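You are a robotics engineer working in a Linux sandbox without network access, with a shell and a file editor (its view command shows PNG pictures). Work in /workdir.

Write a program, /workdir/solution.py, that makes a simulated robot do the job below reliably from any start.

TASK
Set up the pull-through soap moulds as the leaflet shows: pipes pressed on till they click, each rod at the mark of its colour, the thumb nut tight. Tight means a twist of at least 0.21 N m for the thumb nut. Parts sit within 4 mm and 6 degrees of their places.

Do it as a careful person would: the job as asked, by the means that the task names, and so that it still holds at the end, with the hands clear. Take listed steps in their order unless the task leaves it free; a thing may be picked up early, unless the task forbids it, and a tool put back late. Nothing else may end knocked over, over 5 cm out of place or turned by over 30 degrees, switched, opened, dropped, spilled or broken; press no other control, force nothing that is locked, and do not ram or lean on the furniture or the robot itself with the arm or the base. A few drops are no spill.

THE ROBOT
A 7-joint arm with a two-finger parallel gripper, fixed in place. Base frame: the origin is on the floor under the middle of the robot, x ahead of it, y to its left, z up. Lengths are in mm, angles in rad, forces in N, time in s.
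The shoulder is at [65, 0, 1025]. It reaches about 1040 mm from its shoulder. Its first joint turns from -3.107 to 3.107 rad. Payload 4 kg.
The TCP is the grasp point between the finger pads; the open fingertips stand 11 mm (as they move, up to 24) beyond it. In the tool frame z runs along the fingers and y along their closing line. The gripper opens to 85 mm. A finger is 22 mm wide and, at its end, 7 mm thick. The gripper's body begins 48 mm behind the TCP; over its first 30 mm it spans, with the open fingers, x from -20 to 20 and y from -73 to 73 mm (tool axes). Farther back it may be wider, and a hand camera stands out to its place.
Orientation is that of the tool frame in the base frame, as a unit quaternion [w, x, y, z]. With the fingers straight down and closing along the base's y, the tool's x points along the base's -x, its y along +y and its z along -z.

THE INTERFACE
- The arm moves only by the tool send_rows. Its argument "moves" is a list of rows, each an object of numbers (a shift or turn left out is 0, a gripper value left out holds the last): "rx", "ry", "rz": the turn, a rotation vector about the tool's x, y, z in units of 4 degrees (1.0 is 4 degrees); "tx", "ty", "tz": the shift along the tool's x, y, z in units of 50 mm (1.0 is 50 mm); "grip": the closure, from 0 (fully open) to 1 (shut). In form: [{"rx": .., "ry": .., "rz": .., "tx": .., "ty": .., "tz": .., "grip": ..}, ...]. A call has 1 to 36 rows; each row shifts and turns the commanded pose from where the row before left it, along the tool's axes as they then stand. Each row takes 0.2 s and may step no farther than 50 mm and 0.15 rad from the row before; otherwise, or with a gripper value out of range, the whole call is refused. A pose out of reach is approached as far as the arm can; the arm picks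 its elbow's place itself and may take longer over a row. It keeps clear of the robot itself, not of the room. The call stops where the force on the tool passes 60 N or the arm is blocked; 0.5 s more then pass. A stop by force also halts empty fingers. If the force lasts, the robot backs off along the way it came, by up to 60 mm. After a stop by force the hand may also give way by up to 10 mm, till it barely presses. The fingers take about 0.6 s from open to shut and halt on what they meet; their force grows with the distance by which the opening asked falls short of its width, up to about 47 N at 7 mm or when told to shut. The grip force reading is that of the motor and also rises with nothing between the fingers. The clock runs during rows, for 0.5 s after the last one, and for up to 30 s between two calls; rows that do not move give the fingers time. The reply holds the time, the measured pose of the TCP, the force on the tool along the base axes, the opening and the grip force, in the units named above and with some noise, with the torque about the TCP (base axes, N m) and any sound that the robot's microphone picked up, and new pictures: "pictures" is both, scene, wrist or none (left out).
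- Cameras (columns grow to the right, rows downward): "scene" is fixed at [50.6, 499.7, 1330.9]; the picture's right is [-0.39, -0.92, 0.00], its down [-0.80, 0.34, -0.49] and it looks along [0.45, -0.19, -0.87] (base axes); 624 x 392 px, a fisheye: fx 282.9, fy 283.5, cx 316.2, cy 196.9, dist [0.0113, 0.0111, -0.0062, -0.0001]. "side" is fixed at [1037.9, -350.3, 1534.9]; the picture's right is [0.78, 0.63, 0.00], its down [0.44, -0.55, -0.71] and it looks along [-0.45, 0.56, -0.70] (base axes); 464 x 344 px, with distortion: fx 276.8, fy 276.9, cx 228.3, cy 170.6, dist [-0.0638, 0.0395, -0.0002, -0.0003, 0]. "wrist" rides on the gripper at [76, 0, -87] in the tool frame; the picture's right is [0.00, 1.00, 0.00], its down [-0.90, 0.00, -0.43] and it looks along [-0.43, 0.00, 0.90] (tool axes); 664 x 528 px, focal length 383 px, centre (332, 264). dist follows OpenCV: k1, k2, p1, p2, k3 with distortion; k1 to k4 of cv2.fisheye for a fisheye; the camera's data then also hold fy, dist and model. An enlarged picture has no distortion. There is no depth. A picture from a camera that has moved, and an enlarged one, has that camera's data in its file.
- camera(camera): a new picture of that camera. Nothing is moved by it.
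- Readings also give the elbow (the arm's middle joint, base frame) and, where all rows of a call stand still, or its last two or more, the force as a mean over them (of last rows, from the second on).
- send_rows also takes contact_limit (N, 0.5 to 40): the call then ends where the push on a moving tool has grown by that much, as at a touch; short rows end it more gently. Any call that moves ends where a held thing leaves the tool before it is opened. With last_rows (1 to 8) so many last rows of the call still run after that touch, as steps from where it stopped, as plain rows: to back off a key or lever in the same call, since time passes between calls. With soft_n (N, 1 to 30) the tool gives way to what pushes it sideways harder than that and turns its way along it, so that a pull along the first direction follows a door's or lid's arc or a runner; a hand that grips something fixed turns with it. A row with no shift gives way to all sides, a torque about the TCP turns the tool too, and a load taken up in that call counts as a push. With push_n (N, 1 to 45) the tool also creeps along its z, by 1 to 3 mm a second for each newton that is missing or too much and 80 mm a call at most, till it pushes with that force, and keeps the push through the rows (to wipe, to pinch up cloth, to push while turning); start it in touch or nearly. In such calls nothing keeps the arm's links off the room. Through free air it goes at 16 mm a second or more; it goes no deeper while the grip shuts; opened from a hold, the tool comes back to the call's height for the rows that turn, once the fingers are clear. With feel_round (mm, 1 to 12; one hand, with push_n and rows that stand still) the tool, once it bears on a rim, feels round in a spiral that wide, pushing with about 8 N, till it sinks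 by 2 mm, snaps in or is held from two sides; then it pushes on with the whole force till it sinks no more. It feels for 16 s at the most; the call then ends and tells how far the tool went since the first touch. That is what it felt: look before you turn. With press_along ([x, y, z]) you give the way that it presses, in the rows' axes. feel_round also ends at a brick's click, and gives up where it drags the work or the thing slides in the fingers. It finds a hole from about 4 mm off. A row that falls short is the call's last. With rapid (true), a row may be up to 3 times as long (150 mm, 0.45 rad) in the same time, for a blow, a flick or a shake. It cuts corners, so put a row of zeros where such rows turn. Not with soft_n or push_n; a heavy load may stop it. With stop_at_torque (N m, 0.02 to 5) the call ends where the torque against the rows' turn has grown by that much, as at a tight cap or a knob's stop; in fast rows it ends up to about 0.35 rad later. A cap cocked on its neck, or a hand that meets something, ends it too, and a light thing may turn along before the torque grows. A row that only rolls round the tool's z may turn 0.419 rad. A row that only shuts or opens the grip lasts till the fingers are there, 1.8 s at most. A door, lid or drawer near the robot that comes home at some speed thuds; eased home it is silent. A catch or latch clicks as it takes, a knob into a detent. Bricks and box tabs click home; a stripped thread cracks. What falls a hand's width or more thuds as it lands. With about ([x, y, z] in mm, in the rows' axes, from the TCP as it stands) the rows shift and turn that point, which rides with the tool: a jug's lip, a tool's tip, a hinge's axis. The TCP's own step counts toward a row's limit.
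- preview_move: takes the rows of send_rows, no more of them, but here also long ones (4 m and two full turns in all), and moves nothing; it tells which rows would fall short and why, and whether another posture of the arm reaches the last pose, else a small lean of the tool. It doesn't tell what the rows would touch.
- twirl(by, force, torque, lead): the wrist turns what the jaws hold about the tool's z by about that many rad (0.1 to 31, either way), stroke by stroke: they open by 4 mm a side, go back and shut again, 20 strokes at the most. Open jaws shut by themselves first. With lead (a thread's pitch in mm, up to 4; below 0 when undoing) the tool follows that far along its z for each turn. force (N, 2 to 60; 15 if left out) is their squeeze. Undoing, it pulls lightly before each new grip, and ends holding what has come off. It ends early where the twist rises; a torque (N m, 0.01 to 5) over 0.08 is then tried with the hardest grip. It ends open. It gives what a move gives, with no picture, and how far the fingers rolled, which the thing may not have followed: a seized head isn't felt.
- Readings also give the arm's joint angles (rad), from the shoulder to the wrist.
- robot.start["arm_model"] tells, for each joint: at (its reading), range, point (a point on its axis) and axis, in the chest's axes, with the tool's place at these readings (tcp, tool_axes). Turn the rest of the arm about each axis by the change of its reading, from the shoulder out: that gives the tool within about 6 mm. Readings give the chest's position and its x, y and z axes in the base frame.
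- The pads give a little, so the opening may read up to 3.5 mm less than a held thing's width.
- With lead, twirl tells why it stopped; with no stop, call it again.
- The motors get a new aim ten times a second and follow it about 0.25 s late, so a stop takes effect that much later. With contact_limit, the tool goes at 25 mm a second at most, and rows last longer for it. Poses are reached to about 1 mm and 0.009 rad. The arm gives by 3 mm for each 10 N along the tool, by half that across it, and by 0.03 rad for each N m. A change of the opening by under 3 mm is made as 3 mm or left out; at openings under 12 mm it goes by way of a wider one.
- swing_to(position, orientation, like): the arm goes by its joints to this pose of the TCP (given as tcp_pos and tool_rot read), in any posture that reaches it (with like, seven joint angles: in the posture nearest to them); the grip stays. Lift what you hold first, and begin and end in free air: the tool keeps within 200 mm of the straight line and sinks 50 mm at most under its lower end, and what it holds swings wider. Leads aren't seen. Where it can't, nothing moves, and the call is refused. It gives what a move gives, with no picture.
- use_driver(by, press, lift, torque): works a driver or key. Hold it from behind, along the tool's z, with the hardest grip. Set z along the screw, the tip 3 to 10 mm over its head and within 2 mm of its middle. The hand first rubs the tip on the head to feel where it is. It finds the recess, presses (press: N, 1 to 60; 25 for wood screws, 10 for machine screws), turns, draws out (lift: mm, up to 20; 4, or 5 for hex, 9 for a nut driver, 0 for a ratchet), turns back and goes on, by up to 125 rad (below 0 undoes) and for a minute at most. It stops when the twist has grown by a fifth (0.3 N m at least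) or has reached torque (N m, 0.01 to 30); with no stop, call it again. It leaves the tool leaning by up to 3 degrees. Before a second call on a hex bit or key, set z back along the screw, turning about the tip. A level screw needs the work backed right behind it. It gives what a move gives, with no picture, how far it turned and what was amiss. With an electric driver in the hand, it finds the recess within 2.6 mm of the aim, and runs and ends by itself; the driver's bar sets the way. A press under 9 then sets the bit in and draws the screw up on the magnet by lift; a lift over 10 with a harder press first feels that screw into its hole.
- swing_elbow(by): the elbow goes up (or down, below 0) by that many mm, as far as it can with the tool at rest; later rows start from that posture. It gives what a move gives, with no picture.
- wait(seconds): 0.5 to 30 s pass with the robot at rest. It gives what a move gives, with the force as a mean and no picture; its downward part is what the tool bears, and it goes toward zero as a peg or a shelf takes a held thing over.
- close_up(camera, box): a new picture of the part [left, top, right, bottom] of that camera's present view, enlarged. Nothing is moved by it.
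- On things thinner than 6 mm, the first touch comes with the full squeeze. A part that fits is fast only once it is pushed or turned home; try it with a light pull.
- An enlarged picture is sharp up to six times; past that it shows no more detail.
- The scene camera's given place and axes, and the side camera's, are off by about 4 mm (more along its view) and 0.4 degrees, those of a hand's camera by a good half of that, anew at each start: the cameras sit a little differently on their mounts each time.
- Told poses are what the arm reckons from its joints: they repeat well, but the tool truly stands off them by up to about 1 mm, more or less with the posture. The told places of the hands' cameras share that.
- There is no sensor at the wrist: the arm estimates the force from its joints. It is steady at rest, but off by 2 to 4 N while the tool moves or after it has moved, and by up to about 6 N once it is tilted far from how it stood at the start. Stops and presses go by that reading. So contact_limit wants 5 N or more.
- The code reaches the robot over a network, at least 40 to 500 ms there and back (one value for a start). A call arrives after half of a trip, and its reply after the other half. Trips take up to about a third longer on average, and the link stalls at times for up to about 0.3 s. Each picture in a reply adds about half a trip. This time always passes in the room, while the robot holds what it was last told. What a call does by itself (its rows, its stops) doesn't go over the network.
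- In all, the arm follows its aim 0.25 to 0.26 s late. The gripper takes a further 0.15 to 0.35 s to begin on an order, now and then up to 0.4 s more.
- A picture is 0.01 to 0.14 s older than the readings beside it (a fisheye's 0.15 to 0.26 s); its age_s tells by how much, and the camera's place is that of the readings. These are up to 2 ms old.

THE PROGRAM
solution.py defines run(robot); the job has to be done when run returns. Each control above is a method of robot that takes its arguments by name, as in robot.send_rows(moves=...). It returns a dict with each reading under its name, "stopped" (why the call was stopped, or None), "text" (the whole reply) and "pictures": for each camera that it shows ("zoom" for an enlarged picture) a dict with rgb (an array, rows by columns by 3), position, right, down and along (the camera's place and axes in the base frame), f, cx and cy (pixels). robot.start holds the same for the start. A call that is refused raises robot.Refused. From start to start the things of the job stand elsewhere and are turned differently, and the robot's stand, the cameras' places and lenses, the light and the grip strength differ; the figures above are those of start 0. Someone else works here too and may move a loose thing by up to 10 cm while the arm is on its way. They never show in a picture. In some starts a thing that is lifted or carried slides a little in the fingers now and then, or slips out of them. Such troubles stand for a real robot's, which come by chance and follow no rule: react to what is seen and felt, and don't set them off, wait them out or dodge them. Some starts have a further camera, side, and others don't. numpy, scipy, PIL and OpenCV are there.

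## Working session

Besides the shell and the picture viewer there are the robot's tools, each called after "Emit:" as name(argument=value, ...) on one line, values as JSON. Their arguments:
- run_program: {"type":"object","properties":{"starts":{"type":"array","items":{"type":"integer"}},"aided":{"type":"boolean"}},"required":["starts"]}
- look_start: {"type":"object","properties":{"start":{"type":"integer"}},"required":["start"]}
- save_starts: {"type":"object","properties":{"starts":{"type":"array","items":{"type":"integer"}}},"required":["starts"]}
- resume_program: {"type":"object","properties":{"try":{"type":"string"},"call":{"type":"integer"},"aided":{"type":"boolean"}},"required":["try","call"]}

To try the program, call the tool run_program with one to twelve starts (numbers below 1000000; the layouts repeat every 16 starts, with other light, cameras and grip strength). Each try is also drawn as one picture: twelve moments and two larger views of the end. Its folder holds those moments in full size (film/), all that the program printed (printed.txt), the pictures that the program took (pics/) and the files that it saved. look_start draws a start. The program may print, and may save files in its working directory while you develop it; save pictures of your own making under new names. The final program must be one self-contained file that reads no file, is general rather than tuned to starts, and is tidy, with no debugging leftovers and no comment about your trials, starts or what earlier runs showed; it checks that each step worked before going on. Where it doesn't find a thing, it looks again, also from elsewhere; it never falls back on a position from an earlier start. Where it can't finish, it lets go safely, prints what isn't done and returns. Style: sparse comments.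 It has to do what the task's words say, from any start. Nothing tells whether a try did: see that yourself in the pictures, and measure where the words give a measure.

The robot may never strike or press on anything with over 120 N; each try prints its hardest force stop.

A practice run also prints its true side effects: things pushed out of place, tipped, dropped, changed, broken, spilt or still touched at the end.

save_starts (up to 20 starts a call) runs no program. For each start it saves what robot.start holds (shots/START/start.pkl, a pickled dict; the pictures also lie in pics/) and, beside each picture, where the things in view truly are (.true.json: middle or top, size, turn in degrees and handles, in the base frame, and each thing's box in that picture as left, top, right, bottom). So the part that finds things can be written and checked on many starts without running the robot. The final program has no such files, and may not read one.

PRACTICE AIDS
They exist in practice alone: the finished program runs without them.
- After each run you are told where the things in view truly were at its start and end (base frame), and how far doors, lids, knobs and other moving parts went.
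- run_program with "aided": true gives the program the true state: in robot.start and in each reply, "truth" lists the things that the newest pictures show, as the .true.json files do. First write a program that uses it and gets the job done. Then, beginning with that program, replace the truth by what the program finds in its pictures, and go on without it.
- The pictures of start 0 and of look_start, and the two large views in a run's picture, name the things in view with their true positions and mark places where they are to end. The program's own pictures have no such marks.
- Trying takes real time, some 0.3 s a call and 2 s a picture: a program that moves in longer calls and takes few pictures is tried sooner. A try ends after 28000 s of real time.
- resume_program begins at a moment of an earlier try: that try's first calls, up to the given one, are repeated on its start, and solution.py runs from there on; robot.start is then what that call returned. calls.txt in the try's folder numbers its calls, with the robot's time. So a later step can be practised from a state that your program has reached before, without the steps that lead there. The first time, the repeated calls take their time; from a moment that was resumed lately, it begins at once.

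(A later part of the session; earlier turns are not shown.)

Emit:
run_program(starts=[16,20,21,22,23,24], aided=true)

```text
start 16: the program ran to its end; ended at 1088 s after 511 calls; force stops 0; side effects: none; picture: runs/022_start16/film.png
truly, at the start (base frame, mm): column stand middle [515.0, 408.0, 832.0], turned -45.0 degrees; pipe bung middle [315.0, 345.0, 755.0], turned -38.0 degrees; pipe bung middle [386.0, 508.0, 755.0], turned 9.0 degrees; pipe bung middle [79.0, 642.0, 755.0], turned 13.0 degrees; pink pull rod middle [737.0, 154.0, 822.0], turned -50.0 degrees; green pull rod middle [693.0, 341.0, 814.0], turned 148.0 degrees; brown pull rod middle [860.0, -28.0, 755.0], turned -138.0 degrees; three-armed yoke middle [619.0, 74.0, 764.0], turned -50.0 degrees; clear pipe middle [212.0, 477.0, 776.0], turned 83.0 degrees; clear pipe middle [192.0, 580.0, 808.0], turned -45.0 degrees; clear pipe middle [292.0, 644.0, 776.0], turned -169.0 degrees; thumb nut middle [693.0, 19.0, 758.0], turned -50.0 degrees; pipe board middle [227.0, 545.0, 744.0], turned -45.0 degrees; pull rod board middle [660.0, 89.0, 749.0], turned -50.0 degrees
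truly, at the end (base frame, mm): column stand middle [515.0, 408.0, 832.0], turned -45.0 degrees; pipe bung middle [530.0, 352.0, 773.0], turned -131.0 degrees; pipe bung middle [556.0, 449.0, 773.0], turned 40.0 degrees; pipe bung middle [460.0, 424.0, 773.0], turned 35.0 degrees; pink pull rod middle [555.0, 448.0, 862.0], turned -22.0 degrees; green pull rod middle [459.0, 425.0, 862.0], turned 159.0 degrees; brown pull rod middle [530.0, 353.0, 862.0], turned -132.0 degrees; three-armed yoke middle [520.0, 390.0, 902.0], turned -165.0 degrees; clear pipe middle [460.0, 424.0, 836.0], turned 115.0 degrees; clear pipe middle [556.0, 449.0, 836.0], turned -82.0 degrees; clear pipe middle [530.0, 352.0, 836.0], turned -88.0 degrees; thumb nut middle [515.0, 408.0, 918.0], turned -36.0 degrees; pull-through mould leaflet middle [722.0, 561.0, 873.0], turned -36.0 degrees
fingers missed bung | pipe moved? | brown rod moved? | Done: pipes clicked on, rods at their marks, yoke on, thumb nut tight.

start 20: the program ran to its end; ended at 1146 s after 508 calls; force stops 0; side effects: none; picture: runs/022_start20/film.png
truly, at the start (base frame, mm): column stand middle [496.0, -33.0, 832.0], turned -86.0 degrees; pipe bung middle [277.0, -27.0, 755.0], turned 24.0 degrees; pipe bung middle [350.0, 159.0, 755.0], turned -123.0 degrees; pipe bung middle [504.0, 138.0, 755.0], turned 66.0 degrees; pink pull rod middle [496.0, -354.0, 822.0], turned -85.0 degrees; green pull rod middle [485.0, -128.0, 769.0], turned 5.0 degrees; brown pull rod middle [515.0, -441.0, 822.0], turned -123.0 degrees; three-armed yoke middle [355.0, -351.0, 764.0], turned -85.0 degrees; clear pipe middle [282.0, 345.0, 776.0], turned 88.0 degrees; clear pipe middle [410.0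, 338.0, 808.0], turned -97.0 degrees; clear pipe middle [511.0, 312.0, 776.0], turned 103.0 degrees; thumb nut middle [421.0, -508.0, 750.0], turned 116.0 degrees; pull-through mould leaflet middle [754.0, -57.0, 873.0], turned -94.0 degrees; pipe board middle [404.0, 288.0, 744.0], turned -97.0 degrees; pull rod board middle [397.0, -363.0, 749.0], turned -85.0 degrees
truly, at the end (base frame, mm): column stand middle [496.0, -33.0, 832.0], turned -86.0 degrees; pipe bung middle [472.0, -85.0, 773.0], turned 7.0 degrees; pipe bung middle [464.0, 15.0, 773.0], turned -80.0 degrees; pipe bung middle [554.0, -28.0, 773.0], turned 98.0 degrees; pink pull rod middle [554.0, -29.0, 862.0], turned -45.0 degrees; green pull rod middle [463.0, 15.0, 862.0], turned -12.0 degrees; brown pull rod middle [471.0, -85.0, 862.0], turned -91.0 degrees; three-armed yoke middle [516.0, -31.0, 902.0], turned -86.0 degrees; clear pipe middle [472.0, -85.0, 836.0], turned -86.0 degrees; clear pipe middle [554.0, -28.0, 836.0], turned -130.0 degrees; clear pipe middle [464.0, 15.0, 836.0], turned 168.0 degrees; thumb nut middle [496.0, -33.0, 918.0], turned 148.0 degrees; pull-through mould leaflet middle [754.0, -57.0, 873.0], turned -94.0 degrees
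pipe slipped | pipe slipped | Done: pipes clicked on, rods at their marks, yoke on, thumb nut tight.

start 21: the program ran to its end; ended at 1112 s after 542 calls; force stops 0; side effects: none; picture: runs/022_start21/film.png
truly, at the start (base frame, mm): column stand middle [435.0, 446.0, 832.0], turned -47.0 degrees; pipe bung middle [364.0, 278.0, 755.0], turned 76.0 degrees; pipe bung middle [71.0, 595.0, 763.0], turned -45.0 degrees; pipe bung middle [13.0, 519.0, 755.0], turned -70.0 degrees; pink pull rod middle [678.0, 187.0, 822.0], turned 116.0 degrees; green pull rod middle [540.0, 395.0, 770.0], turned 44.0 degrees; brown pull rod middle [834.0, 74.0, 755.0], turned -134.0 degrees; three-armed yoke middle [561.0, 135.0, 764.0], turned -49.0 degrees; clear pipe middle [193.0, 450.0, 768.0], turned -27.0 degrees; clear pipe middle [121.0, 651.0, 808.0], turned -45.0 degrees; clear pipe middle [186.0, 716.0, 808.0], turned -45.0 degrees; thumb nut middle [669.0, 72.0, 758.0], turned 153.0 degrees; pipe board middle [156.0, 616.0, 744.0], turned -45.0 degrees
truly, at the end (base frame, mm): column stand middle [435.0, 446.0, 832.0], turned -47.0 degrees; pipe bung middle [380.0, 463.0, 773.0], turned 159.0 degrees; pipe bung middle [477.0, 485.0, 773.0], turned -146.0 degrees; pipe bung middle [448.0, 390.0, 773.0], turned 163.0 degrees; pink pull rod middle [477.0, 485.0, 862.0], turned 150.0 degrees; green pull rod middle [380.0, 462.0, 862.0], turned -75.0 degrees; brown pull rod middle [447.0, 390.0, 862.0], turned -12.0 degrees; three-armed yoke middle [449.0, 459.0, 902.0], turned -47.0 degrees; clear pipe middle [448.0, 390.0, 836.0], turned 133.0 degrees; clear pipe middle [477.0, 485.0, 836.0], turned -75.0 degrees; clear pipe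 middle [380.0, 463.0, 836.0], turned -89.0 degrees; thumb nut middle [435.0, 446.0, 918.0], turned 171.0 degrees; pull-through mould leaflet middle [651.0, 645.0, 873.0], turned -28.0 degrees
pipe slipped | yoke slipped | Done: pipes clicked on, rods at their marks, yoke on, thumb nut tight.

start 22: the program ran to its end; ended at 1078 s after 516 calls; force stops 0; side effects: none; picture: runs/022_start22/film.png
truly, at the start (base frame, mm): column stand middle [393.0, 472.0, 832.0], turned 133.0 degrees; pipe bung middle [-50.0, 751.0, 755.0], turned 54.0 degrees; pipe bung middle [322.0, 305.0, 755.0], turned -40.0 degrees; pipe bung middle [353.0, 668.0, 755.0], turned 142.0 degrees; pink pull rod middle [638.0, 293.0, 822.0], turned -180.0 degrees; green pull rod middle [510.0, 367.0, 814.0], turned 135.0 degrees; brown pull rod middle [703.0, 253.0, 822.0], turned -124.0 degrees; three-armed yoke middle [513.0, 202.0, 764.0], turned -45.0 degrees; clear pipe middle [60.0, 569.0, 776.0], turned 99.0 degrees; clear pipe middle [86.0, 687.0, 808.0], turned -45.0 degrees; clear pipe middle [163.0, 842.0, 768.0], turned -125.0 degrees; thumb nut middle [658.0, 145.0, 750.0], turned -154.0 degrees; pull rod board middle [552.0, 220.0, 749.0], turned -45.0 degrees
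truly, at the end (base frame, mm): column stand middle [393.0, 472.0, 832.0], turned 133.0 degrees; pipe bung middle [351.0, 433.0, 773.0], turned 130.0 degrees; pipe bung middle [448.0, 456.0, 773.0], turned -68.0 degrees; pipe bung middle [381.0, 528.0, 773.0], turned 135.0 degrees; pink pull rod middle [352.0, 432.0, 862.0], turned -148.0 degrees; green pull rod middle [448.0, 455.0, 862.0], turned 145.0 degrees; brown pull rod middle [380.0, 527.0, 862.0], turned -90.0 degrees; three-armed yoke middle [388.0, 490.0, 902.0], turned 13.0 degrees; clear pipe middle [351.0, 433.0, 836.0], turned -39.0 degrees; clear pipe middle [381.0, 528.0, 836.0], turned -62.0 degrees; clear pipe middle [448.0, 456.0, 836.0], turned 60.0 degrees; thumb nut middle [393.0, 472.0, 918.0], turned -129.0 degrees; pull-through mould leaflet middle [553.0, 696.0, 873.0], turned -42.0 degrees
bung slipped | fingers met something at bung | bung moved? | pipe lies otherwise than it seemed | pipe slipped | Done: pipes clicked on, rods at their marks, yoke on, thumb nut tight.

start 23: the program ran to its end; ended at 1103 s after 520 calls; force stops 0; side effects: none; picture: runs/022_start23/film.png
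truly, at the start (base frame, mm): column stand middle [548.0, 0.0, 832.0], turned -149.0 degrees; pipe bung middle [350.0, 122.0, 755.0], turned -21.0 degrees; pipe bung middle [568.0, 471.0, 755.0], turned -108.0 degrees; pipe bung middle [430.0, 472.0, 755.0], turned -33.0 degrees; pink pull rod middle [574.0, -352.0, 822.0], turned 27.0 degrees; green pull rod middle [575.0, -235.0, 822.0], turned -82.0 degrees; brown pull rod middle [587.0, -539.0, 755.0], turned -137.0 degrees; three-armed yoke middle [443.0, -314.0, 764.0], turned -82.0 degrees; clear pipe middle [452.0, 214.0, 776.0], turned -156.0 degrees; clear pipe middle [496.0, 325.0, 808.0], turned -90.0 degrees; clear pipe middle [627.0, 371.0, 776.0], turned -105.0 degrees; thumb nut middle [383.0, -444.0, 758.0], turned -3.0 degrees; pull rod board middle [486.0, -323.0, 749.0], turned -82.0 degrees; pull-through mould leaflet middle [863.0, -20.0, 873.0], turned -105.0 degrees
truly, at the end (base frame, mm): column stand middle [548.0, 0.0, 832.0], turned -149.0 degrees; pipe bung middle [576.0, 50.0, 773.0], turned -20.0 degrees; pipe bung middle [491.0, -1.0, 773.0], turned -4.0 degrees; pipe bung middle [578.0, -50.0, 773.0], turned -105.0 degrees; pink pull rod middle [578.0, -50.0, 862.0], turned 56.0 degrees; green pull rod middle [576.0, 50.0, 862.0], turned -51.0 degrees; brown pull rod middle [490.0, 0.0, 862.0], turned -58.0 degrees; three-armed yoke middle [557.0, 17.0, 902.0], turned -29.0 degrees; clear pipe middle [578.0, -50.0, 836.0], turned 109.0 degrees; clear pipe middle [576.0, 50.0, 836.0], turned -117.0 degrees; clear pipe middle [491.0, -1.0, 836.0], turned -67.0 degrees; thumb nut middle [548.0, 0.0, 918.0], turned 24.0 degrees; pull-through mould leaflet middle [863.0, -20.0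, 873.0], turned -105.0 degrees
pipe slipped | brown rod slipped | Done: pipes clicked on, rods at their marks, yoke on, thumb nut tight.

start 24: the program ran to its end; ended at 1074 s after 513 calls; force stops 0; side effects: none; picture: runs/022_start24/film.png
truly, at the start (base frame, mm): column stand middle [530.0, -106.0, 832.0], turned -7.0 degrees; pipe bung middle [441.0, 157.0, 763.0], turned 36.0 degrees; pipe bung middle [529.0, 385.0, 755.0], turned -50.0 degrees; pipe bung middle [310.0, -11.0, 755.0], turned -146.0 degrees; pink pull rod middle [579.0, -394.0, 822.0], turned -114.0 degrees; green pull rod middle [549.0, -305.0, 822.0], turned -91.0 degrees; brown pull rod middle [538.0, -471.0, 822.0], turned -79.0 degrees; three-armed yoke middle [407.0, -363.0, 764.0], turned -91.0 degrees; clear pipe middle [374.0, 357.0, 774.0], turned 28.0 degrees; clear pipe middle [437.0, 287.0, 808.0], turned -94.0 degrees; clear pipe middle [559.0, 172.0, 776.0], turned 37.0 degrees; thumb nut middle [398.0, -508.0, 753.0], turned -173.0 degrees; pipe board middle [434.0, 237.0, 744.0], turned -94.0 degrees
truly, at the end (base frame, mm): column stand middle [530.0, -106.0, 832.0], turned -7.0 degrees; pipe bung middle [576.0, -140.0, 773.0], turned 130.0 degrees; pipe bung middle [536.0, -48.0, 773.0], turned -50.0 degrees; pipe bung middle [476.0, -129.0, 773.0], turned 98.0 degrees; pink pull rod middle [536.0, -48.0, 862.0], turned -87.0 degrees; green pull rod middle [477.0, -128.0, 862.0], turned -74.0 degrees; brown pull rod middle [577.0, -139.0, 862.0], turned -53.0 degrees; three-armed yoke middle [532.0, -86.0, 902.0], turned -6.0 degrees; clear pipe middle [576.0, -140.0, 836.0], turned 72.0 degrees; clear pipe middle [536.0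, -48.0, 836.0], turned -92.0 degrees; clear pipe middle [476.0, -129.0, 836.0], turned 38.0 degrees; thumb nut middle [530.0, -106.0, 918.0], turned -32.0 degrees; pull-through mould leaflet middle [764.0, -124.0, 873.0], turned -91.0 degrees
bung moved? | fingers missed nut | nut moved? | Done: pipes clicked on, rods at their marks, yoke on, thumb nut tight.
```

View /workdir/runs/022_start21/film.png

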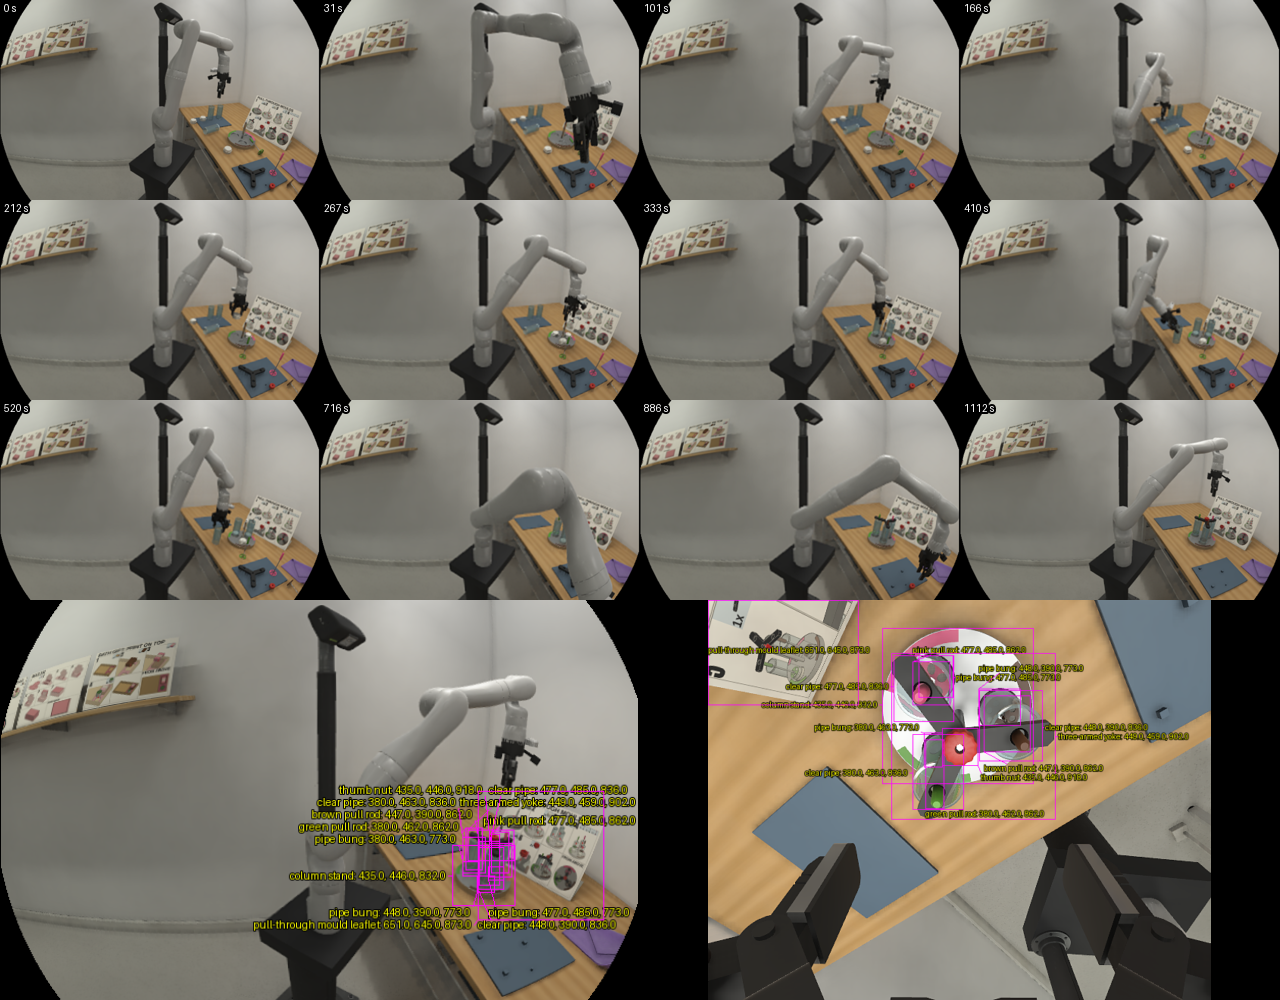

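```bash
cd /workdir; ls runs/022_start21 | grep -v -E "^view|^state"; cat runs/022_start21/printed.txt | head; for s in 16 20 21 22 23 24; do echo == $s; grep -E "twirl|push|heard" runs/022_start$s/log.txt | cut -c1-170 | grep -E "twirl|heard"; done
```

```text
calls.txt
film
film.png
log.txt
pics
printed.txt
replies.txt
solution.py
pipe slipped | yoke slipped | Done: pipes clicked on, rods at their marks, yoke on, thumb nut tight.
== 16
 323.0    reply  {'heard': 'snap'} tcp [557.  450.1 868.3] F [ 0.3 -1.9 44.9] w 55.20 
 444.3    reply  {'heard': 'snap'} tcp [460.  424.5 890.7] F [-0.2 -2.3 18.5] w 55.20 
 540.2    reply  {'heard': 'snap'} tcp [530.4 352.5 890.4] F [-1.4  1.1 40.1] w 55.20 
 932.9 twirl [12 0.40] -> False v149
 989.7 twirl [12 0.40] -> False v149
1046.7 twirl [12 0.40] -> False v149
1069.2 twirl [12 0.40] -> True v149
1081.0 twirl [2 0.40] -> True v149
== 20
 374.5    reply  {'heard': 'snap'} tcp [555.1 -28.3 889.6] F [-0.6 -0.8 17.3] w 55.40 
 476.6    reply  {'heard': 'snap'} tcp [465.2  16.3 889.5] F [-0.7 -4.  34.2] w 56.10 
 732.1    reply  {'heard': 'snap'} tcp [473.1 -84.  897.5] F [-3.2 -0.5 27.5] w 54.80 
 988.8 twirl [12 0.40] -> False v149
1046.7 twirl [12 0.40] -> False v149
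1104.8 twirl [12 0.40] -> False v149
1127.0 twirl [12 0.40] -> True v149
1138.9 twirl [2 0.40] -> True v149
== 21
 300.0    reply  {'heard': 'snap'} tcp [479.1 487.1 891. ] F [-3.  -3.  21.1] w 55.60 
 337.3    reply  {'heard': 'snap'} tcp [381.4 464.9 891. ] F [-3.1 -3.4 17.9] w 55.60 
 551.1    reply  {'heard': 'snap'} tcp [448.6 390.6 890.2] F [-1.1 -0.3 40.8] w 54.90 
 958.3 twirl [12 0.40] -> False v158
1015.1 twirl [12 0.40] -> False v158
1072.3 twirl [12 0.40] -> False v158
1094.0 twirl [12 0.40] -> True v158
1105.7 twirl [2 0.40] -> True v158
== 22
 459.8    reply  {'heard': 'snap'} tcp [380.8 529.7 891.9] F [-1.7 -1.5 26.8] w 55.60 
 547.2    reply  {'heard': 'snap'} tcp [352.4 434.6 891.5] F [-2.3 -2.6 28.2] w 55.60 
 683.1    reply  {'heard': 'snap'} tcp [448.9 456.6 884.4] F [ 1.3 -1.3 39.3] w 54.80 
 921.9 twirl [12 0.40] -> False v153
 979.5 twirl [12 0.40] -> False v153
1036.2 twirl [12 0.40] -> False v153
1058.3 twirl [12 0.40] -> True v153
1070.9 twirl [2 0.40] -> True v153
== 23
 247.8    reply  {'heard': 'snap'} tcp [575.8  49.8 873.1] F [ 1.  -1.  35.5] w 55.60 
 550.2    reply  {'heard': 'snap'} tcp [491.   -0.9 889.6] F [-1.2 -0.3 26.3] w 55.60 
 632.7    reply  {'heard': 'snap'} tcp [578.6 -49.5 888.1] F [-1.9 -2.3 27. ] w 55.60 
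 948.6 twirl [12 0.40] -> False v159
1005.5 twirl [12 0.40] -> False v159
1062.4 twirl [12 0.40] -> False v159
1084.5 twirl [12 0.40] -> True v159
1096.4 twirl [2 0.40] -> True v159
== 24
 413.4    reply  {'heard': 'snap'} tcp [536.2 -47.3 888.7] F [-1.6  2.5 19.3] w 54.80 
 503.2    reply  {'heard': 'snap'} tcp [ 475.6 -127.8  884.5] F [-2.4 -0.3 41.1] w 55.20 
 597.2    reply  {'heard': 'snap'} tcp [ 574.  -139.4  873.2] F [ 0.9  0.8 34.8] w 56.10 
 916.6 twirl [12 0.40] -> False v151
 974.7 twirl [12 0.40] -> False v151
1031.7 twirl [12 0.40] -> False v151
1055.0 twirl [12 0.40] -> True v151
1067.5 twirl [2 0.40] -> True v151
```

```bash
cd /workdir && for s in 20 21 22 23; do echo == $s; grep -B4 -A3 -E "PRINT.*slipped" runs/022_start$s/log.txt | cut -c1-190; done
```

```text
== 20
 504.6 in_fingers v76 <pipe [288.1 344.3 806.8] t88.6 s0.83 err[ 1.1 -0.7  1.8] T90> d [-0.1  0.6 -0.2] rot [ 0.  -1.5 -0. ] w 56.10
 504.6 == ('pipe', 2) call 259 real 733 cpu 116
 517.2    reply the held thing left the tool {} tcp [341.  492.7 895.9] F [ 0.8 -0.3  1.7] w 15.50 
 517.2 !! set_down [] v76
 517.2 PRINT the pipe has slipped out of the fingers
 520.6 == ('pipe', 2) call 263 real 750 cpu 116
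 535.4 search pipe  [v77 v78 v79] [<pipe [423.5 451.7 768.2] t89.7 s0.82 err[ 1.5 -0.3  0.2] T90>]
 535.4 place [<pipe [423.5 451.7 768.2] t89.7 s0.83 err[ 1.5 -0.3  0.2] T90>] -> None v79
--
 593.2 place [<pipe [336.8 497.4 801.6] t0.0 s0.86 err[0.8 0.4 1.6] T180>] -> None v88
 603.3 in_fingers v89 <pipe [337.1 497.1 832.3] t0.1 s0.85 err[1.1 1.1 2.3] T180> d [ 0.6  0.3 -0.8] rot [ 0.1  0.1 -0. ] w 56.10
 603.3 == ('pipe', 2) call 307 real 818 cpu 123
 606.0    reply stopped in row 4: the held thing left the tool {} tcp [336.8 497.7 977.9] F [ 1.  -1.7  1. ] w 0.00 
 606.0 PRINT the pipe has slipped out of the fingers
 609.5 == ('pipe', 2) call 310 real 823 cpu 124
 622.2 search pipe  [v90 v91 v92] [<pipe [263.9 505.4 767.4] t89.9 s0.77 err[-0.1 -0.6 -0.6] T90>]
 622.2 place [<pipe [263.9 505.4 767.4] t89.9 s0.85 err[-0.1 -0.6 -0.6] T90>] -> None v92
== 21
 428.1 place [<pipe [265.4 344.7 801.9] t0.0 s0.84 err[1.4 0.7 1.9] T0>] -> None v75
 437.1 in_fingers v76 <pipe [265.2 345.  832.1] t0.2 s0.87 err[1.2 1.  2.1] T0> d [0.2 0.4 0.2] rot [ 0.2  0.  -0. ] w 56.00
 437.1 == ('pipe', 2) call 242 real 710 cpu 128
 439.1    reply the held thing left the tool {} tcp [265.2 344.1 909.6] F [ 0.9  0.2 -1.4] w 0.00 
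 439.1 PRINT the pipe has slipped out of the fingers
 442.1 == ('pipe', 2) call 246 real 714 cpu 128
 455.5 search pipe  [v77 v78 v79] [<pipe [315.8 264.7 767.6] t89.8 s0.72 err[ 0.8 -0.3 -0.4] T90>]
 455.5 place [<pipe [315.8 264.7 767.6] t89.8 s0.87 err[ 0.8 -0.3 -0.4] T90>] -> None v79
--
 759.2 PICK <yoke [547.4 121.5 766. ] t0.3 s0.00 err[-13.6 -13.5   2. ] T0> pitch 0.00 w 24.00 lean 0.33 ytilt 0.01
 765.1 recognise [] -> <yoke [548.  122.4 766. ] t0.0 s0.82 err[-13.  -12.6   2. ] T0> v134
 765.1 place [<yoke [548.  122.4 766. ] t0.0 s0.00 err[-13.  -12.6   2. ] T0>] -> None v134
 773.5    reply stopped in row 6: the held thing left the tool {} tcp [565.  137.2 816.5] F [ 1.7  1.  -1.6] w 0.00 
 773.5 PRINT the yoke has slipped out of the fingers
 776.5 == ('yoke', 0) call 452 real 1108 cpu 156
 791.7 search yoke  [v135 v136 v137] [<yoke [546.2 121.6 763.7] t0.4 s0.84 err[-13.8 -13.4  -0.3] T0>]
 791.7 place [<yoke [546.2 121.6 763.7] t0.4 s0.00 err[-13.8 -13.4  -0.3] T0>] -> None v137
== 22
  70.5 PICK <bung [351.4 667.4 758. ] t1.3 s0.00 err[-1.6 -0.6  3. ] T0> pitch 12.00 w 56.00 lean 13.32 ytilt -0.00
 109.4 recognise [] -> <bung [352.7 668.1 758. ] t0.0 s0.79 err[-0.3  0.1  3. ] T0> v14
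 109.4 place [<bung [352.7 668.1 758. ] t0.0 s0.00 err[-0.3  0.1  3. ] T0>] -> None v14
 118.9    reply stopped in row 6: the held thing left the tool {} tcp [351.7 665.2 803.9] F [ 0.1  0.9 -1.8] w 35.20 
 118.9 PRINT the bung has slipped out of the fingers
 122.0 == ('bung', 0) call 40 real 351 cpu 99
 136.8 search bung  [v15 v16 v17] [<bung [355.9 665.8 754.9] t1.2 s0.81 err[-1.1 -0.2 -0.1] T0>]
 136.8 place [<bung [355.9 665.8 754.9] t1.2 s0.00 err[-1.1 -0.2 -0.1] T0>] -> None v17
--
 383.9 place [<pipe [ 85.5 687.6 812.4] t0.0 s0.00 err[-0.5  0.6  4.4] T0>] -> None v65
 393.7 in_fingers v66 <pipe [ 85.5 687.2 841.2] t0.3 s0.81 err[-0.5  1.2  3.2] T0> d [-0.1  0.1  1.5] rot [0.2 0.1 0. ] w 55.60
 393.7 == ('pipe', 0) call 206 real 632 cpu 136
 396.8    reply the held thing left the tool {} tcp [225.  609.2 925. ] F [ 1.7  0.1 -0.6] w 38.80 
 396.8 PRINT the pipe has slipped out of the fingers
 399.9 == ('pipe', 0) call 210 real 637 cpu 136
 414.6 search pipe  [v67 v68 v69] [<pipe [182.5 637.9 808.6] t0.1 s0.75 err[-1.5 -0.1  0.6] T0>]
 414.6 place [<pipe [182.5 637.9 808.6] t0.1 s0.81 err[-1.5 -0.1  0.6] T0>] -> None v69
== 23
 305.0 place [<pipe [705.5 126.  799.8] t0.0 s0.77 err[-0.5  0.  -0.2] T180>] -> None v53
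 314.0 in_fingers v54 <pipe [706.4 126.6 831.7] t0.3 s0.84 err[0.4 0.6 0.7] T180> d [ 0.9 -0.1 -1.2] rot [-0.  -0.3  0. ] w 55.30
 314.0 == ('pipe', 1) call 174 real 565 cpu 104
 316.4    reply stopped in row 5: the held thing left the tool {} tcp [ 689.2  122.9 1006.1] F [-0.9 -0.3  0.2] w 0.00 
 316.4 PRINT the pipe has slipped out of the fingers
 319.5 == ('pipe', 1) call 177 real 571 cpu 105
 333.2 search pipe  [v55 v56 v57] [<pipe [740.5  -7.8 771.2] t88.9 s0.43 err[-1.5 -1.8  3.2] T90>]
 355.5 search pipe  v55-60 [<pipe [690.4 122.9 954.4] t2.0 s0.00 err[114.4  72.9 118.4] T0>]
--
 685.9 in_fingers v118 <brown rod [ 587.1 -538.5  781.2] t93.3 s0.77 err[ 0.1  0.5 -2.8] T97> d [-0.3  0.1  4.5] rot [-0.   3.7  0. ] w 4.90
 685.9 == ('rod', 1) call 374 real 994 cpu 173
 692.2    reply the held thing left the tool {} tcp [ 499.9 -546.   819.4] F [ 0.1 -0.9 -1. ] w 0.00 
 692.2 !! set_down [] v118
 692.2 PRINT the brown rod has slipped out of the fingers
 695.3 == ('rod', 1) call 378 real 1003 cpu 173
 717.8 search rod brown [v119 v120 v121] [<brown rod [ 501.9 -534.6  753. ] t96.7 s0.70 err[-0.1  1.4 -2. ] T97>]
 717.8 place [<brown rod [ 501.9 -534.6  753. ] t96.7 s0.77 err[-0.1  1.4 -2. ] T97>] -> None v121
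```

```bash
cd /workdir && for s in 16 22 24; do echo == $s; grep -B5 -A5 -E "PRINT.*(missed|met some|otherwise)" runs/022_start$s/log.txt | cut -c1-190; done
```

```text
== 16
 141.4 check_seat [<bung [555.4 448.7 775.4] t0.0 s0.77 err[-1.6 -0.3  2.4] T0> [bung 0]] -> None v20
 141.4 == ('bung', 1) call 52 real 374 cpu 96
 141.4 PICK <bung [ 79.8 641.1 761.8] t0.8 s0.00 err[ 0.8 -0.9  6.8] T0> pitch 0.00 w 56.00 lean 0.80 ytilt -0.01
 149.9 recognise [] -> <bung [ 78.8 643.5 761.8] t0.0 s0.65 err[-0.2  1.5  6.8] T0> v22
 149.9 place [<bung [ 78.8 643.5 761.8] t0.0 s0.00 err[-0.2  1.5  6.8] T0>] -> None v22
 161.5 PRINT the fingers missed the bung
 161.5 == ('bung', 1) call 64 real 391 cpu 98
 161.5 PICK <bung [ 78.8 643.5 761.8] t0.0 s0.00 err[-0.2  0.5  6.8] T0> pitch 0.00 w 56.00 lean 0.00 ytilt -0.00
 168.1 recognise [] -> <bung [ 78.4 644.1 758.4] t0.8 s0.84 err[-0.6  1.1  3.4] T0> v24
 168.1 place [<bung [ 78.4 644.1 758.4] t0.8 s0.00 err[-0.6  1.1  3.4] T0>] -> None v24
 177.6 in_fingers v25 <bung [ 78.1 642.9 787.6] t0.7 s0.78 err[0.1 0.9 2.6] T0> d [-0.4 -0.3  0.5] rot [-0.1  0.4 -0. ] w 55.70
== 22
 176.7 == ('bung', 0) call 70 real 410 cpu 109
 176.7 PICK <bung [191.8 456.  757. ] t0.0 s0.72 err[-0.2 -0.   2. ] T0> pitch 0.00 w 56.00 lean 0.00 ytilt -0.00
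 184.0 recognise [] -> <bung [191.9 456.4 757. ] t0.0 s0.76 err[-0.1  0.4  2. ] T0> v26
 184.0 place [<bung [191.9 456.4 757. ] t0.0 s0.72 err[-0.1  0.4  2. ] T0>] -> None v26
 189.6    reply stopped in row 12: touch {} tcp [192.  457.2 786.5] F [-1.1 -0.5  0.5] w 69.20 
 191.6 PRINT the fingers met something at the bung
 191.6 == ('bung', 0) call 80 real 421 cpu 110
 191.6 PICK <bung [191.9 456.4 757. ] t0.0 s0.72 err[53.9  8.4  2. ] T0> pitch 0.00 w 56.00 lean 0.00 ytilt -0.00
 195.4 PRINT the bung is not where it was
 195.4 == ('bung', 0) call 84 real 425 cpu 110
 212.4 search bung  [v28 v29 v30] [<bung [136.7 447.9 754.7] t0.3 s0.80 err[-1.3 -0.1 -0.3] T0>]
--
 371.3 check_seat [<bung [448.4 455.3 775. ] t0.0 s0.71 err[-0.6 -0.7  1. ] T1> [bung 2]] -> None v61
 371.3 == ('pipe', 0) call 188 real 612 cpu 134
 371.3 PICK <pipe [ 85.  684.7 812.4] t0.3 s0.00 err[-1.  -2.3  4.4] T0> pitch 0.00 w 56.00 lean 0.33 ytilt -0.01
 378.4 recognise [] -> <pipe [ 85.5 687.7 812.4] t0.0 s0.81 err[-0.5  0.7  4.4] T0> v63
 378.4 place [<pipe [ 85.5 687.7 812.4] t0.0 s0.00 err[-0.5  0.7  4.4] T0>] -> None v63
 378.4 PRINT the pipe lies otherwise than it seemed
 378.4 == ('pipe', 0) call 194 real 618 cpu 135
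 378.4 PICK <pipe [ 85.5 687.7 812.4] t0.0 s0.00 err[-0.5  0.7  4.4] T0> pitch 8.00 w 56.00 lean 8.00 ytilt -0.00
 383.9 recognise [] -> <pipe [ 85.5 687.6 812.4] t0.0 s0.86 err[-0.5  0.6  4.4] T0> v65
 383.9 place [<pipe [ 85.5 687.6 812.4] t0.0 s0.00 err[-0.5  0.6  4.4] T0>] -> None v65
 393.7 in_fingers v66 <pipe [ 85.5 687.2 841.2] t0.3 s0.81 err[-0.5  1.2  3.2] T0> d [-0.1  0.1  1.5] rot [0.2 0.1 0. ] w 55.60
== 24
 777.8 set_down [] -> None v138
 777.8 == ('nut', 0) call 456 real 1120 cpu 145
 777.8 PICK <nut [ 360.1 -192.2  749.6] t0.0 s0.62 err[-1.9  0.8 -0.4] T0> pitch 0.00 w 33.00 lean 0.00 ytilt -0.00
 788.8 recognise [] -> <nut [ 361.4 -192.3  749.6] t0.0 s0.72 err[-0.6  0.7 -0.4] T0> v140
 788.8 place [<nut [ 361.4 -192.3  749.6] t0.0 s0.62 err[-0.6  0.7 -0.4] T0>] -> None v140
 799.2 PRINT the fingers missed the nut
 799.2 == ('nut', 0) call 468 real 1138 cpu 145
 799.2 PICK <nut [ 361.4 -192.3  749.6] t0.0 s0.62 err[-32.6 -87.3  -0.4] T0> pitch 0.00 w 33.00 lean 0.00 ytilt 0.00
 802.6 PRINT the nut is not where it was
 802.6 == ('nut', 0) call 472 real 1141 cpu 146
 816.2 search nut  [v142 v143 v144] [<nut [ 392.5 -104.9  748.3] t1.3 s0.74 err[-1.5  0.1 -1.7] T0>]
```

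Emit:
run_program(starts=[19,25,26,27,28,29,30,31], aided=true)

```text
start 19: the program ran to its end; ended at 1032 s after 410 calls; force stops 0; side effects: none; picture: runs/023_start19/film.png
truly, at the start (base frame, mm): column stand middle [407.0, 455.0, 832.0], turned -68.0 degrees; pipe bung middle [201.0, 394.0, 755.0], turned -126.0 degrees; pipe bung middle [292.0, 650.0, 760.0], turned 20.0 degrees; pipe bung middle [198.0, 835.0, 755.0], turned -103.0 degrees; pink pull rod middle [687.0, 251.0, 822.0], turned 175.0 degrees; green pull rod middle [613.0, 301.0, 822.0], turned -124.0 degrees; brown pull rod middle [711.0, 159.0, 822.0], turned -74.0 degrees; three-armed yoke middle [561.0, 146.0, 764.0], turned -49.0 degrees; clear pipe middle [50.0, 486.0, 776.0], turned 50.0 degrees; clear pipe middle [97.0, 635.0, 808.0], turned -49.0 degrees; clear pipe middle [166.0, 696.0, 808.0], turned -49.0 degrees; thumb nut middle [636.0, 92.0, 758.0], turned -49.0 degrees; pull rod board middle [602.0, 162.0, 749.0], turned -49.0 degrees; pull-through mould leaflet middle [646.0, 629.0, 873.0], turned -49.0 degrees
truly, at the end (base frame, mm): column stand middle [407.0, 455.0, 832.0], turned -68.0 degrees; pipe bung middle [362.0, 491.0, 773.0], turned -93.0 degrees; pipe bung middle [461.0, 477.0, 773.0], turned 0.0 degrees; pipe bung middle [399.0, 398.0, 773.0], turned 111.0 degrees; pink pull rod middle [460.0, 476.0, 863.0], turned -162.0 degrees; green pull rod middle [361.0, 491.0, 862.0], turned -101.0 degrees; brown pull rod middle [398.0, 398.0, 862.0], turned -31.0 degrees; three-armed yoke middle [425.0, 463.0, 902.0], turned -68.0 degrees; clear pipe middle [399.0, 398.0, 836.0], turned 158.0 degrees; clear pipe middle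 [362.0, 491.0, 836.0], turned -38.0 degrees; clear pipe middle [461.0, 477.0, 836.0], turned -77.0 degrees; thumb nut middle [407.0, 455.0, 918.0], turned -23.0 degrees; pull-through mould leaflet middle [646.0, 629.0, 873.0], turned -49.0 degrees
pipe moved? | Done: pipes clicked on, rods at their marks, yoke on, thumb nut tight.

start 25: the program ran to its end; ended at 1398 s after 615 calls; force stops 0; side effects: none; picture: runs/023_start25/film.png
truly, at the start (base frame, mm): column stand middle [525.0, 17.0, 832.0], turned 111.0 degrees; pipe bung middle [320.0, 78.0, 755.0], turned 142.0 degrees; pipe bung middle [314.0, -37.0, 755.0], turned 147.0 degrees; pipe bung middle [598.0, 450.0, 755.0], turned 29.0 degrees; pink pull rod middle [677.0, -331.0, 814.0], turned -80.0 degrees; green pull rod middle [545.0, -106.0, 770.0], turned -7.0 degrees; brown pull rod middle [543.0, -538.0, 755.0], turned 143.0 degrees; three-armed yoke middle [396.0, -310.0, 764.0], turned -90.0 degrees; clear pipe middle [277.0, 357.0, 768.0], turned 80.0 degrees; clear pipe middle [408.0, 326.0, 776.0], turned -154.0 degrees; clear pipe middle [545.0, 234.0, 776.0], turned 178.0 degrees; thumb nut middle [417.0, -400.0, 758.0], turned -90.0 degrees; pipe board middle [446.0, 275.0, 744.0], turned -90.0 degrees
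truly, at the end (base frame, mm): column stand middle [524.0, 17.0, 832.0], turned 111.0 degrees; pipe bung middle [471.0, -4.0, 773.0], turned 6.0 degrees; pipe bung middle [533.0, 74.0, 773.0], turned -157.0 degrees; pipe bung middle [569.0, -19.0, 773.0], turned -4.0 degrees; pink pull rod middle [471.0, -3.0, 862.0], turned -47.0 degrees; green pull rod middle [569.0, -19.0, 862.0], turned 119.0 degrees; brown pull rod middle [533.0, 74.0, 862.0], turned -85.0 degrees; three-armed yoke middle [539.0, 5.0, 902.0], turned -129.0 degrees; clear pipe middle [471.0, -4.0, 836.0], turned -104.0 degrees; clear pipe middle [569.0, -19.0, 836.0], turned 171.0 degrees; clear pipe middle [533.0, 74.0, 836.0], turned -129.0 degrees; thumb nut middle [524.0, 17.0, 918.0], turned -60.0 degrees; pull-through mould leaflet middle [815.0, -57.0, 873.0], turned -83.0 degrees; pipe board middle [446.0, 275.0, 744.0], turned -90.0 degrees
fingers missed bung | bung moved? | bung lies otherwise than it seemed | bung moved? | Done: pipes clicked on, rods at their marks, yoke on, thumb nut tight.

start 26: the program ran to its end; ended at 837 s after 394 calls; force stops 0; side effects: none; picture: runs/023_start26/film.png
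truly, at the start (base frame, mm): column stand middle [445.0, 360.0, 832.0], turned -140.0 degrees; pipe bung middle [306.0, 210.0, 755.0], turned 38.0 degrees; pipe bung middle [-29.0, 587.0, 755.0], turned 150.0 degrees; pipe bung middle [15.0, 666.0, 755.0], turned -30.0 degrees; pink pull rod middle [769.0, 285.0, 814.0], turned 34.0 degrees; green pull rod middle [585.0, 240.0, 822.0], turned 170.0 degrees; brown pull rod middle [742.0, 118.0, 822.0], turned -130.0 degrees; three-armed yoke middle [552.0, 83.0, 764.0], turned -43.0 degrees; clear pipe middle [180.0, 389.0, 773.0], turned 16.0 degrees; clear pipe middle [121.0, 581.0, 808.0], turned -45.0 degrees; clear pipe middle [202.0, 570.0, 775.0], turned -140.0 degrees; thumb nut middle [690.0, 5.0, 750.0], turned 65.0 degrees; pipe board middle [156.0, 545.0, 744.0], turned -45.0 degrees
truly, at the end (base frame, mm): column stand middle [445.0, 360.0, 832.0], turned -140.0 degrees; pipe bung middle [466.0, 414.0, 773.0], turned 34.0 degrees; pipe bung middle [388.0, 350.0, 773.0], turned -172.0 degrees; pipe bung middle [482.0, 316.0, 773.0], turned -127.0 degrees; pink pull rod middle [483.0, 316.0, 862.0], turned 44.0 degrees; green pull rod middle [465.0, 413.0, 862.0], turned -166.0 degrees; brown pull rod middle [388.0, 351.0, 862.0], turned -99.0 degrees; three-armed yoke middle [452.0, 378.0, 902.0], turned -20.0 degrees; clear pipe middle [388.0, 350.0, 836.0], turned -83.0 degrees; clear pipe middle [466.0, 414.0, 836.0], turned -83.0 degrees; clear pipe middle [482.0, 316.0, 836.0], turned 125.0 degrees; thumb nut middle [445.0, 360.0, 918.0], turned 112.0 degrees; pull-through mould leaflet middle [597.0, 615.0, 873.0], turned -60.0 degrees
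fingers missed bung | bung moved? | Done: pipes clicked on, rods at their marks, yoke on, thumb nut tight.

start 27: the program ran to its end; ended at 1268 s after 517 calls; force stops 0; side effects: none; picture: runs/023_start27/film.png
truly, at the start (base frame, mm): column stand middle [410.0, 371.0, 832.0], turned 34.0 degrees; pipe bung middle [321.0, 215.0, 755.0], turned 134.0 degrees; pipe bung middle [177.0, 331.0, 755.0], turned -96.0 degrees; pipe bung middle [192.0, 611.0, 763.0], turned 115.0 degrees; pink pull rod middle [753.0, 359.0, 814.0], turned 4.0 degrees; green pull rod middle [480.0, 313.0, 770.0], turned -128.0 degrees; brown pull rod middle [797.0, 17.0, 755.0], turned -143.0 degrees; three-armed yoke middle [531.0, 94.0, 764.0], turned -46.0 degrees; clear pipe middle [100.0, 459.0, 776.0], turned -57.0 degrees; clear pipe middle [111.0, 571.0, 808.0], turned -47.0 degrees; clear pipe middle [131.0, 684.0, 773.0], turned 39.0 degrees; thumb nut middle [642.0, -50.0, 750.0], turned 158.0 degrees; pull rod board middle [570.0, 111.0, 749.0], turned -46.0 degrees
truly, at the end (base frame, mm): column stand middle [410.0, 371.0, 832.0], turned 34.0 degrees; pipe bung middle [378.0, 419.0, 773.0], turned 176.0 degrees; pipe bung middle [384.0, 319.0, 773.0], turned 135.0 degrees; pipe bung middle [467.0, 375.0, 773.0], turned 77.0 degrees; pink pull rod middle [379.0, 420.0, 862.0], turned 23.0 degrees; green pull rod middle [385.0, 318.0, 862.0], turned -112.0 degrees; brown pull rod middle [469.0, 374.0, 863.0], turned -72.0 degrees; three-armed yoke middle [430.0, 372.0, 902.0], turned -86.0 degrees; clear pipe middle [378.0, 419.0, 836.0], turned -38.0 degrees; clear pipe middle [467.0, 375.0, 836.0], turned -82.0 degrees; clear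 pipe middle [384.0, 319.0, 836.0], turned -77.0 degrees; thumb nut middle [410.0, 371.0, 918.0], turned -176.0 degrees; pull-through mould leaflet middle [598.0, 621.0, 873.0], turned -31.0 degrees
found no way for arm | found no way for arm | found no way for arm | found no way for arm | found no way for arm | found no way for arm | found no way for arm | Done: pipes clicked on, rods at their marks, yoke on, thumb nut tight.

start 28: the program ran to its end; ended at 924 s after 423 calls; force stops 0; side effects: none; picture: runs/023_start28/film.png
truly, at the start (base frame, mm): column stand middle [505.0, 320.0, 832.0], turned -153.0 degrees; pipe bung middle [374.0, 139.0, 755.0], turned -94.0 degrees; pipe bung middle [263.0, 286.0, 755.0], turned -155.0 degrees; pipe bung middle [430.0, 543.0, 755.0], turned 91.0 degrees; pink pull rod middle [712.0, 132.0, 822.0], turned -42.0 degrees; green pull rod middle [639.0, 172.0, 822.0], turned -174.0 degrees; brown pull rod middle [796.0, 93.0, 822.0], turned 143.0 degrees; three-armed yoke middle [607.0, 38.0, 764.0], turned -42.0 degrees; clear pipe middle [28.0, 556.0, 768.0], turned -36.0 degrees; clear pipe middle [192.0, 510.0, 808.0], turned -45.0 degrees; clear pipe middle [291.0, 573.0, 776.0], turned -68.0 degrees; thumb nut middle [768.0, -26.0, 750.0], turned 138.0 degrees; pull rod board middle [645.0, 58.0, 749.0], turned -42.0 degrees
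truly, at the end (base frame, mm): column stand middle [505.0, 319.0, 832.0], turned -153.0 degrees; pipe bung middle [531.0, 268.0, 773.0], turned -137.0 degrees; pipe bung middle [448.0, 322.0, 773.0], turned -85.0 degrees; pipe bung middle [536.0, 368.0, 773.0], turned 128.0 degrees; pink pull rod middle [531.0, 268.0, 862.0], turned -33.0 degrees; green pull rod middle [536.0, 368.0, 862.0], turned -157.0 degrees; brown pull rod middle [447.0, 322.0, 862.0], turned 169.0 degrees; three-armed yoke middle [516.0, 336.0, 902.0], turned -33.0 degrees; clear pipe middle [448.0, 322.0, 836.0], turned -159.0 degrees; clear pipe middle [536.0, 368.0, 836.0], turned -83.0 degrees; clear pipe middle [531.0, 268.0, 836.0], turned -127.0 degrees; thumb nut middle [505.0, 319.0, 918.0], turned 123.0 degrees; pull-through mould leaflet middle [697.0, 519.0, 873.0], turned -43.0 degrees
pipe slipped | Done: pipes clicked on, rods at their marks, yoke on, thumb nut tight.

start 29: the program ran to its end; ended at 964 s after 411 calls; force stops 0; side effects: none; picture: runs/023_start29/film.png
truly, at the start (base frame, mm): column stand middle [454.0, 16.0, 832.0], turned -167.0 degrees; pipe bung middle [371.0, 197.0, 759.0], turned 92.0 degrees; pipe bung middle [279.0, 486.0, 755.0], turned -108.0 degrees; pipe bung middle [273.0, 156.0, 755.0], turned -69.0 degrees; pink pull rod middle [476.0, -329.0, 822.0], turned 140.0 degrees; green pull rod middle [531.0, -152.0, 814.0], turned -93.0 degrees; brown pull rod middle [443.0, -446.0, 822.0], turned -4.0 degrees; three-armed yoke middle [346.0, -306.0, 764.0], turned -101.0 degrees; clear pipe middle [326.0, 280.0, 776.0], turned -169.0 degrees; clear pipe middle [396.0, 375.0, 808.0], turned -90.0 degrees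; clear pipe middle [650.0, 355.0, 768.0], turned -150.0 degrees; thumb nut middle [350.0, -398.0, 758.0], turned -101.0 degrees; pipe board middle [396.0, 325.0, 744.0], turned -90.0 degrees
truly, at the end (base frame, mm): column stand middle [454.0, 16.0, 832.0], turned -167.0 degrees; pipe bung middle [398.0, 32.0, 773.0], turned -118.0 degrees; pipe bung middle [467.0, -40.0, 773.0], turned 158.0 degrees; pipe bung middle [496.0, 56.0, 773.0], turned -88.0 degrees; pink pull rod middle [466.0, -40.0, 862.0], turned 173.0 degrees; green pull rod middle [496.0, 56.0, 862.0], turned -59.0 degrees; brown pull rod middle [398.0, 32.0, 862.0], turned 45.0 degrees; three-armed yoke middle [468.0, 29.0, 902.0], turned -47.0 degrees; clear pipe middle [467.0, -40.0, 836.0], turned 144.0 degrees; clear pipe middle [496.0, 56.0, 836.0], turned -121.0 degrees; clear pipe middle [398.0, 32.0, 836.0], turned 176.0 degrees; thumb nut middle [454.0, 16.0, 918.0], turned -60.0 degrees; pull-through mould leaflet middle [762.0, 52.0, 873.0], turned -88.0 degrees
Done: pipes clicked on, rods at their marks, yoke on, thumb nut tight.

start 30: the program ran to its end; ended at 1391 s after 574 calls; force stops 0; side effects: none; picture: runs/023_start30/film.png
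truly, at the start (base frame, mm): column stand middle [470.0, -96.0, 832.0], turned 10.0 degrees; pipe bung middle [243.0, 65.0, 759.0], turned 98.0 degrees; pipe bung middle [251.0, -41.0, 755.0], turned -97.0 degrees; pipe bung middle [499.0, 182.0, 763.0], turned 173.0 degrees; pink pull rod middle [491.0, -433.0, 822.0], turned -94.0 degrees; green pull rod middle [475.0, -328.0, 822.0], turned -173.0 degrees; brown pull rod middle [466.0, -654.0, 755.0], turned -173.0 degrees; three-armed yoke middle [351.0, -408.0, 764.0], turned -94.0 degrees; clear pipe middle [311.0, 258.0, 775.0], turned 125.0 degrees; clear pipe middle [403.0, 228.0, 808.0], turned -93.0 degrees; clear pipe middle [498.0, 265.0, 776.0], turned -135.0 degrees; thumb nut middle [303.0, -526.0, 758.0], turned 145.0 degrees; pull rod board middle [391.0, -426.0, 749.0], turned -94.0 degrees
truly, at the end (base frame, mm): column stand middle [470.0, -96.0, 832.0], turned 10.0 degrees; pipe bung middle [524.0, -116.0, 773.0], turned 28.0 degrees; pipe bung middle [426.0, -134.0, 773.0], turned -87.0 degrees; pipe bung middle [461.0, -40.0, 773.0], turned -173.0 degrees; pink pull rod middle [461.0, -39.0, 862.0], turned -58.0 degrees; green pull rod middle [425.0, -133.0, 862.0], turned -160.0 degrees; brown pull rod middle [525.0, -117.0, 862.0], turned -73.0 degrees; three-armed yoke middle [466.0, -77.0, 902.0], turned 9.0 degrees; clear pipe middle [524.0, -116.0, 836.0], turned 147.0 degrees; clear pipe middle [461.0, -40.0, 836.0], turned -163.0 degrees; clear pipe middle [426.0, -134.0, 836.0], turned 154.0 degrees; thumb nut middle [470.0, -96.0, 918.0], turned -179.0 degrees; pull-through mould leaflet middle [767.0, -120.0, 873.0], turned -78.0 degrees
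bung moved? | there is no room to take bung | fingers missed bung | bung moved? | pink rod would not go in | Done: pipes clicked on, rods at their marks, yoke on, thumb nut tight.

start 31: the program ran to its end; ended at 1562 s after 660 calls; force stops 0; side effects: none; picture: runs/023_start31/film.png
truly, at the start (base frame, mm): column stand middle [523.0, -93.0, 832.0], turned -114.0 degrees; pipe bung middle [301.0, -86.0, 755.0], turned -111.0 degrees; pipe bung middle [515.0, 104.0, 760.0], turned -45.0 degrees; pipe bung middle [330.0, 147.0, 761.0], turned -18.0 degrees; pink pull rod middle [642.0, -381.0, 814.0], turned 6.0 degrees; green pull rod middle [540.0, -297.0, 822.0], turned -145.0 degrees; brown pull rod middle [560.0, -472.0, 822.0], turned 137.0 degrees; three-armed yoke middle [406.0, -362.0, 764.0], turned -92.0 degrees; clear pipe middle [364.0, 263.0, 776.0], turned 3.0 degrees; clear pipe middle [447.0, 287.0, 808.0], turned -102.0 degrees; clear pipe middle [551.0, 275.0, 776.0], turned -33.0 degrees; thumb nut middle [360.0, -518.0, 750.0], turned 88.0 degrees; pull rod board middle [446.0, -378.0, 749.0], turned -92.0 degrees; pull-through mould leaflet middle [817.0, -120.0, 873.0], turned -80.0 degrees
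truly, at the end (base frame, mm): column stand middle [523.0, -93.0, 832.0], turned -114.0 degrees; pipe bung middle [476.0, -127.0, 773.0], turned 169.0 degrees; pipe bung middle [576.0, -117.0, 773.0], turned 89.0 degrees; pipe bung middle [517.0, -36.0, 773.0], turned 5.0 degrees; pink pull rod middle [575.0, -117.0, 862.0], turned 26.0 degrees; green pull rod middle [517.0, -35.0, 862.0], turned -117.0 degrees; brown pull rod middle [475.0, -126.0, 862.0], turned 168.0 degrees; three-armed yoke middle [540.0, -100.0, 902.0], turned -114.0 degrees; clear pipe middle [576.0, -117.0, 836.0], turned 158.0 degrees; clear pipe middle [517.0, -36.0, 836.0], turned -173.0 degrees; clear pipe middle [476.0, -127.0, 836.0], turned -132.0 degrees; thumb nut middle [523.0, -93.0, 918.0], turned 119.0 degrees; pull-through mould leaflet middle [817.0, -120.0, 873.0], turned -80.0 degrees
ured one | bung moved? | bung moved? | arm was stopped on its way: arm was blocked (forearm on something outside); commanded pose is now measured one | arm was stopped on its way: arm was blocked (forearm on something outside); commanded pose is now measured one | bung moved? | bung moved? | bung moved? | arm was stopped on its way: arm was blocked (forearm on something outside); commanded pose is now measured one | bung moved? | arm was stopped on its way: arm was blocked; commanded pose is now measured one | bung moved? | Done: pipes clicked on, rods at their marks, yoke on, thumb nut tight.
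```

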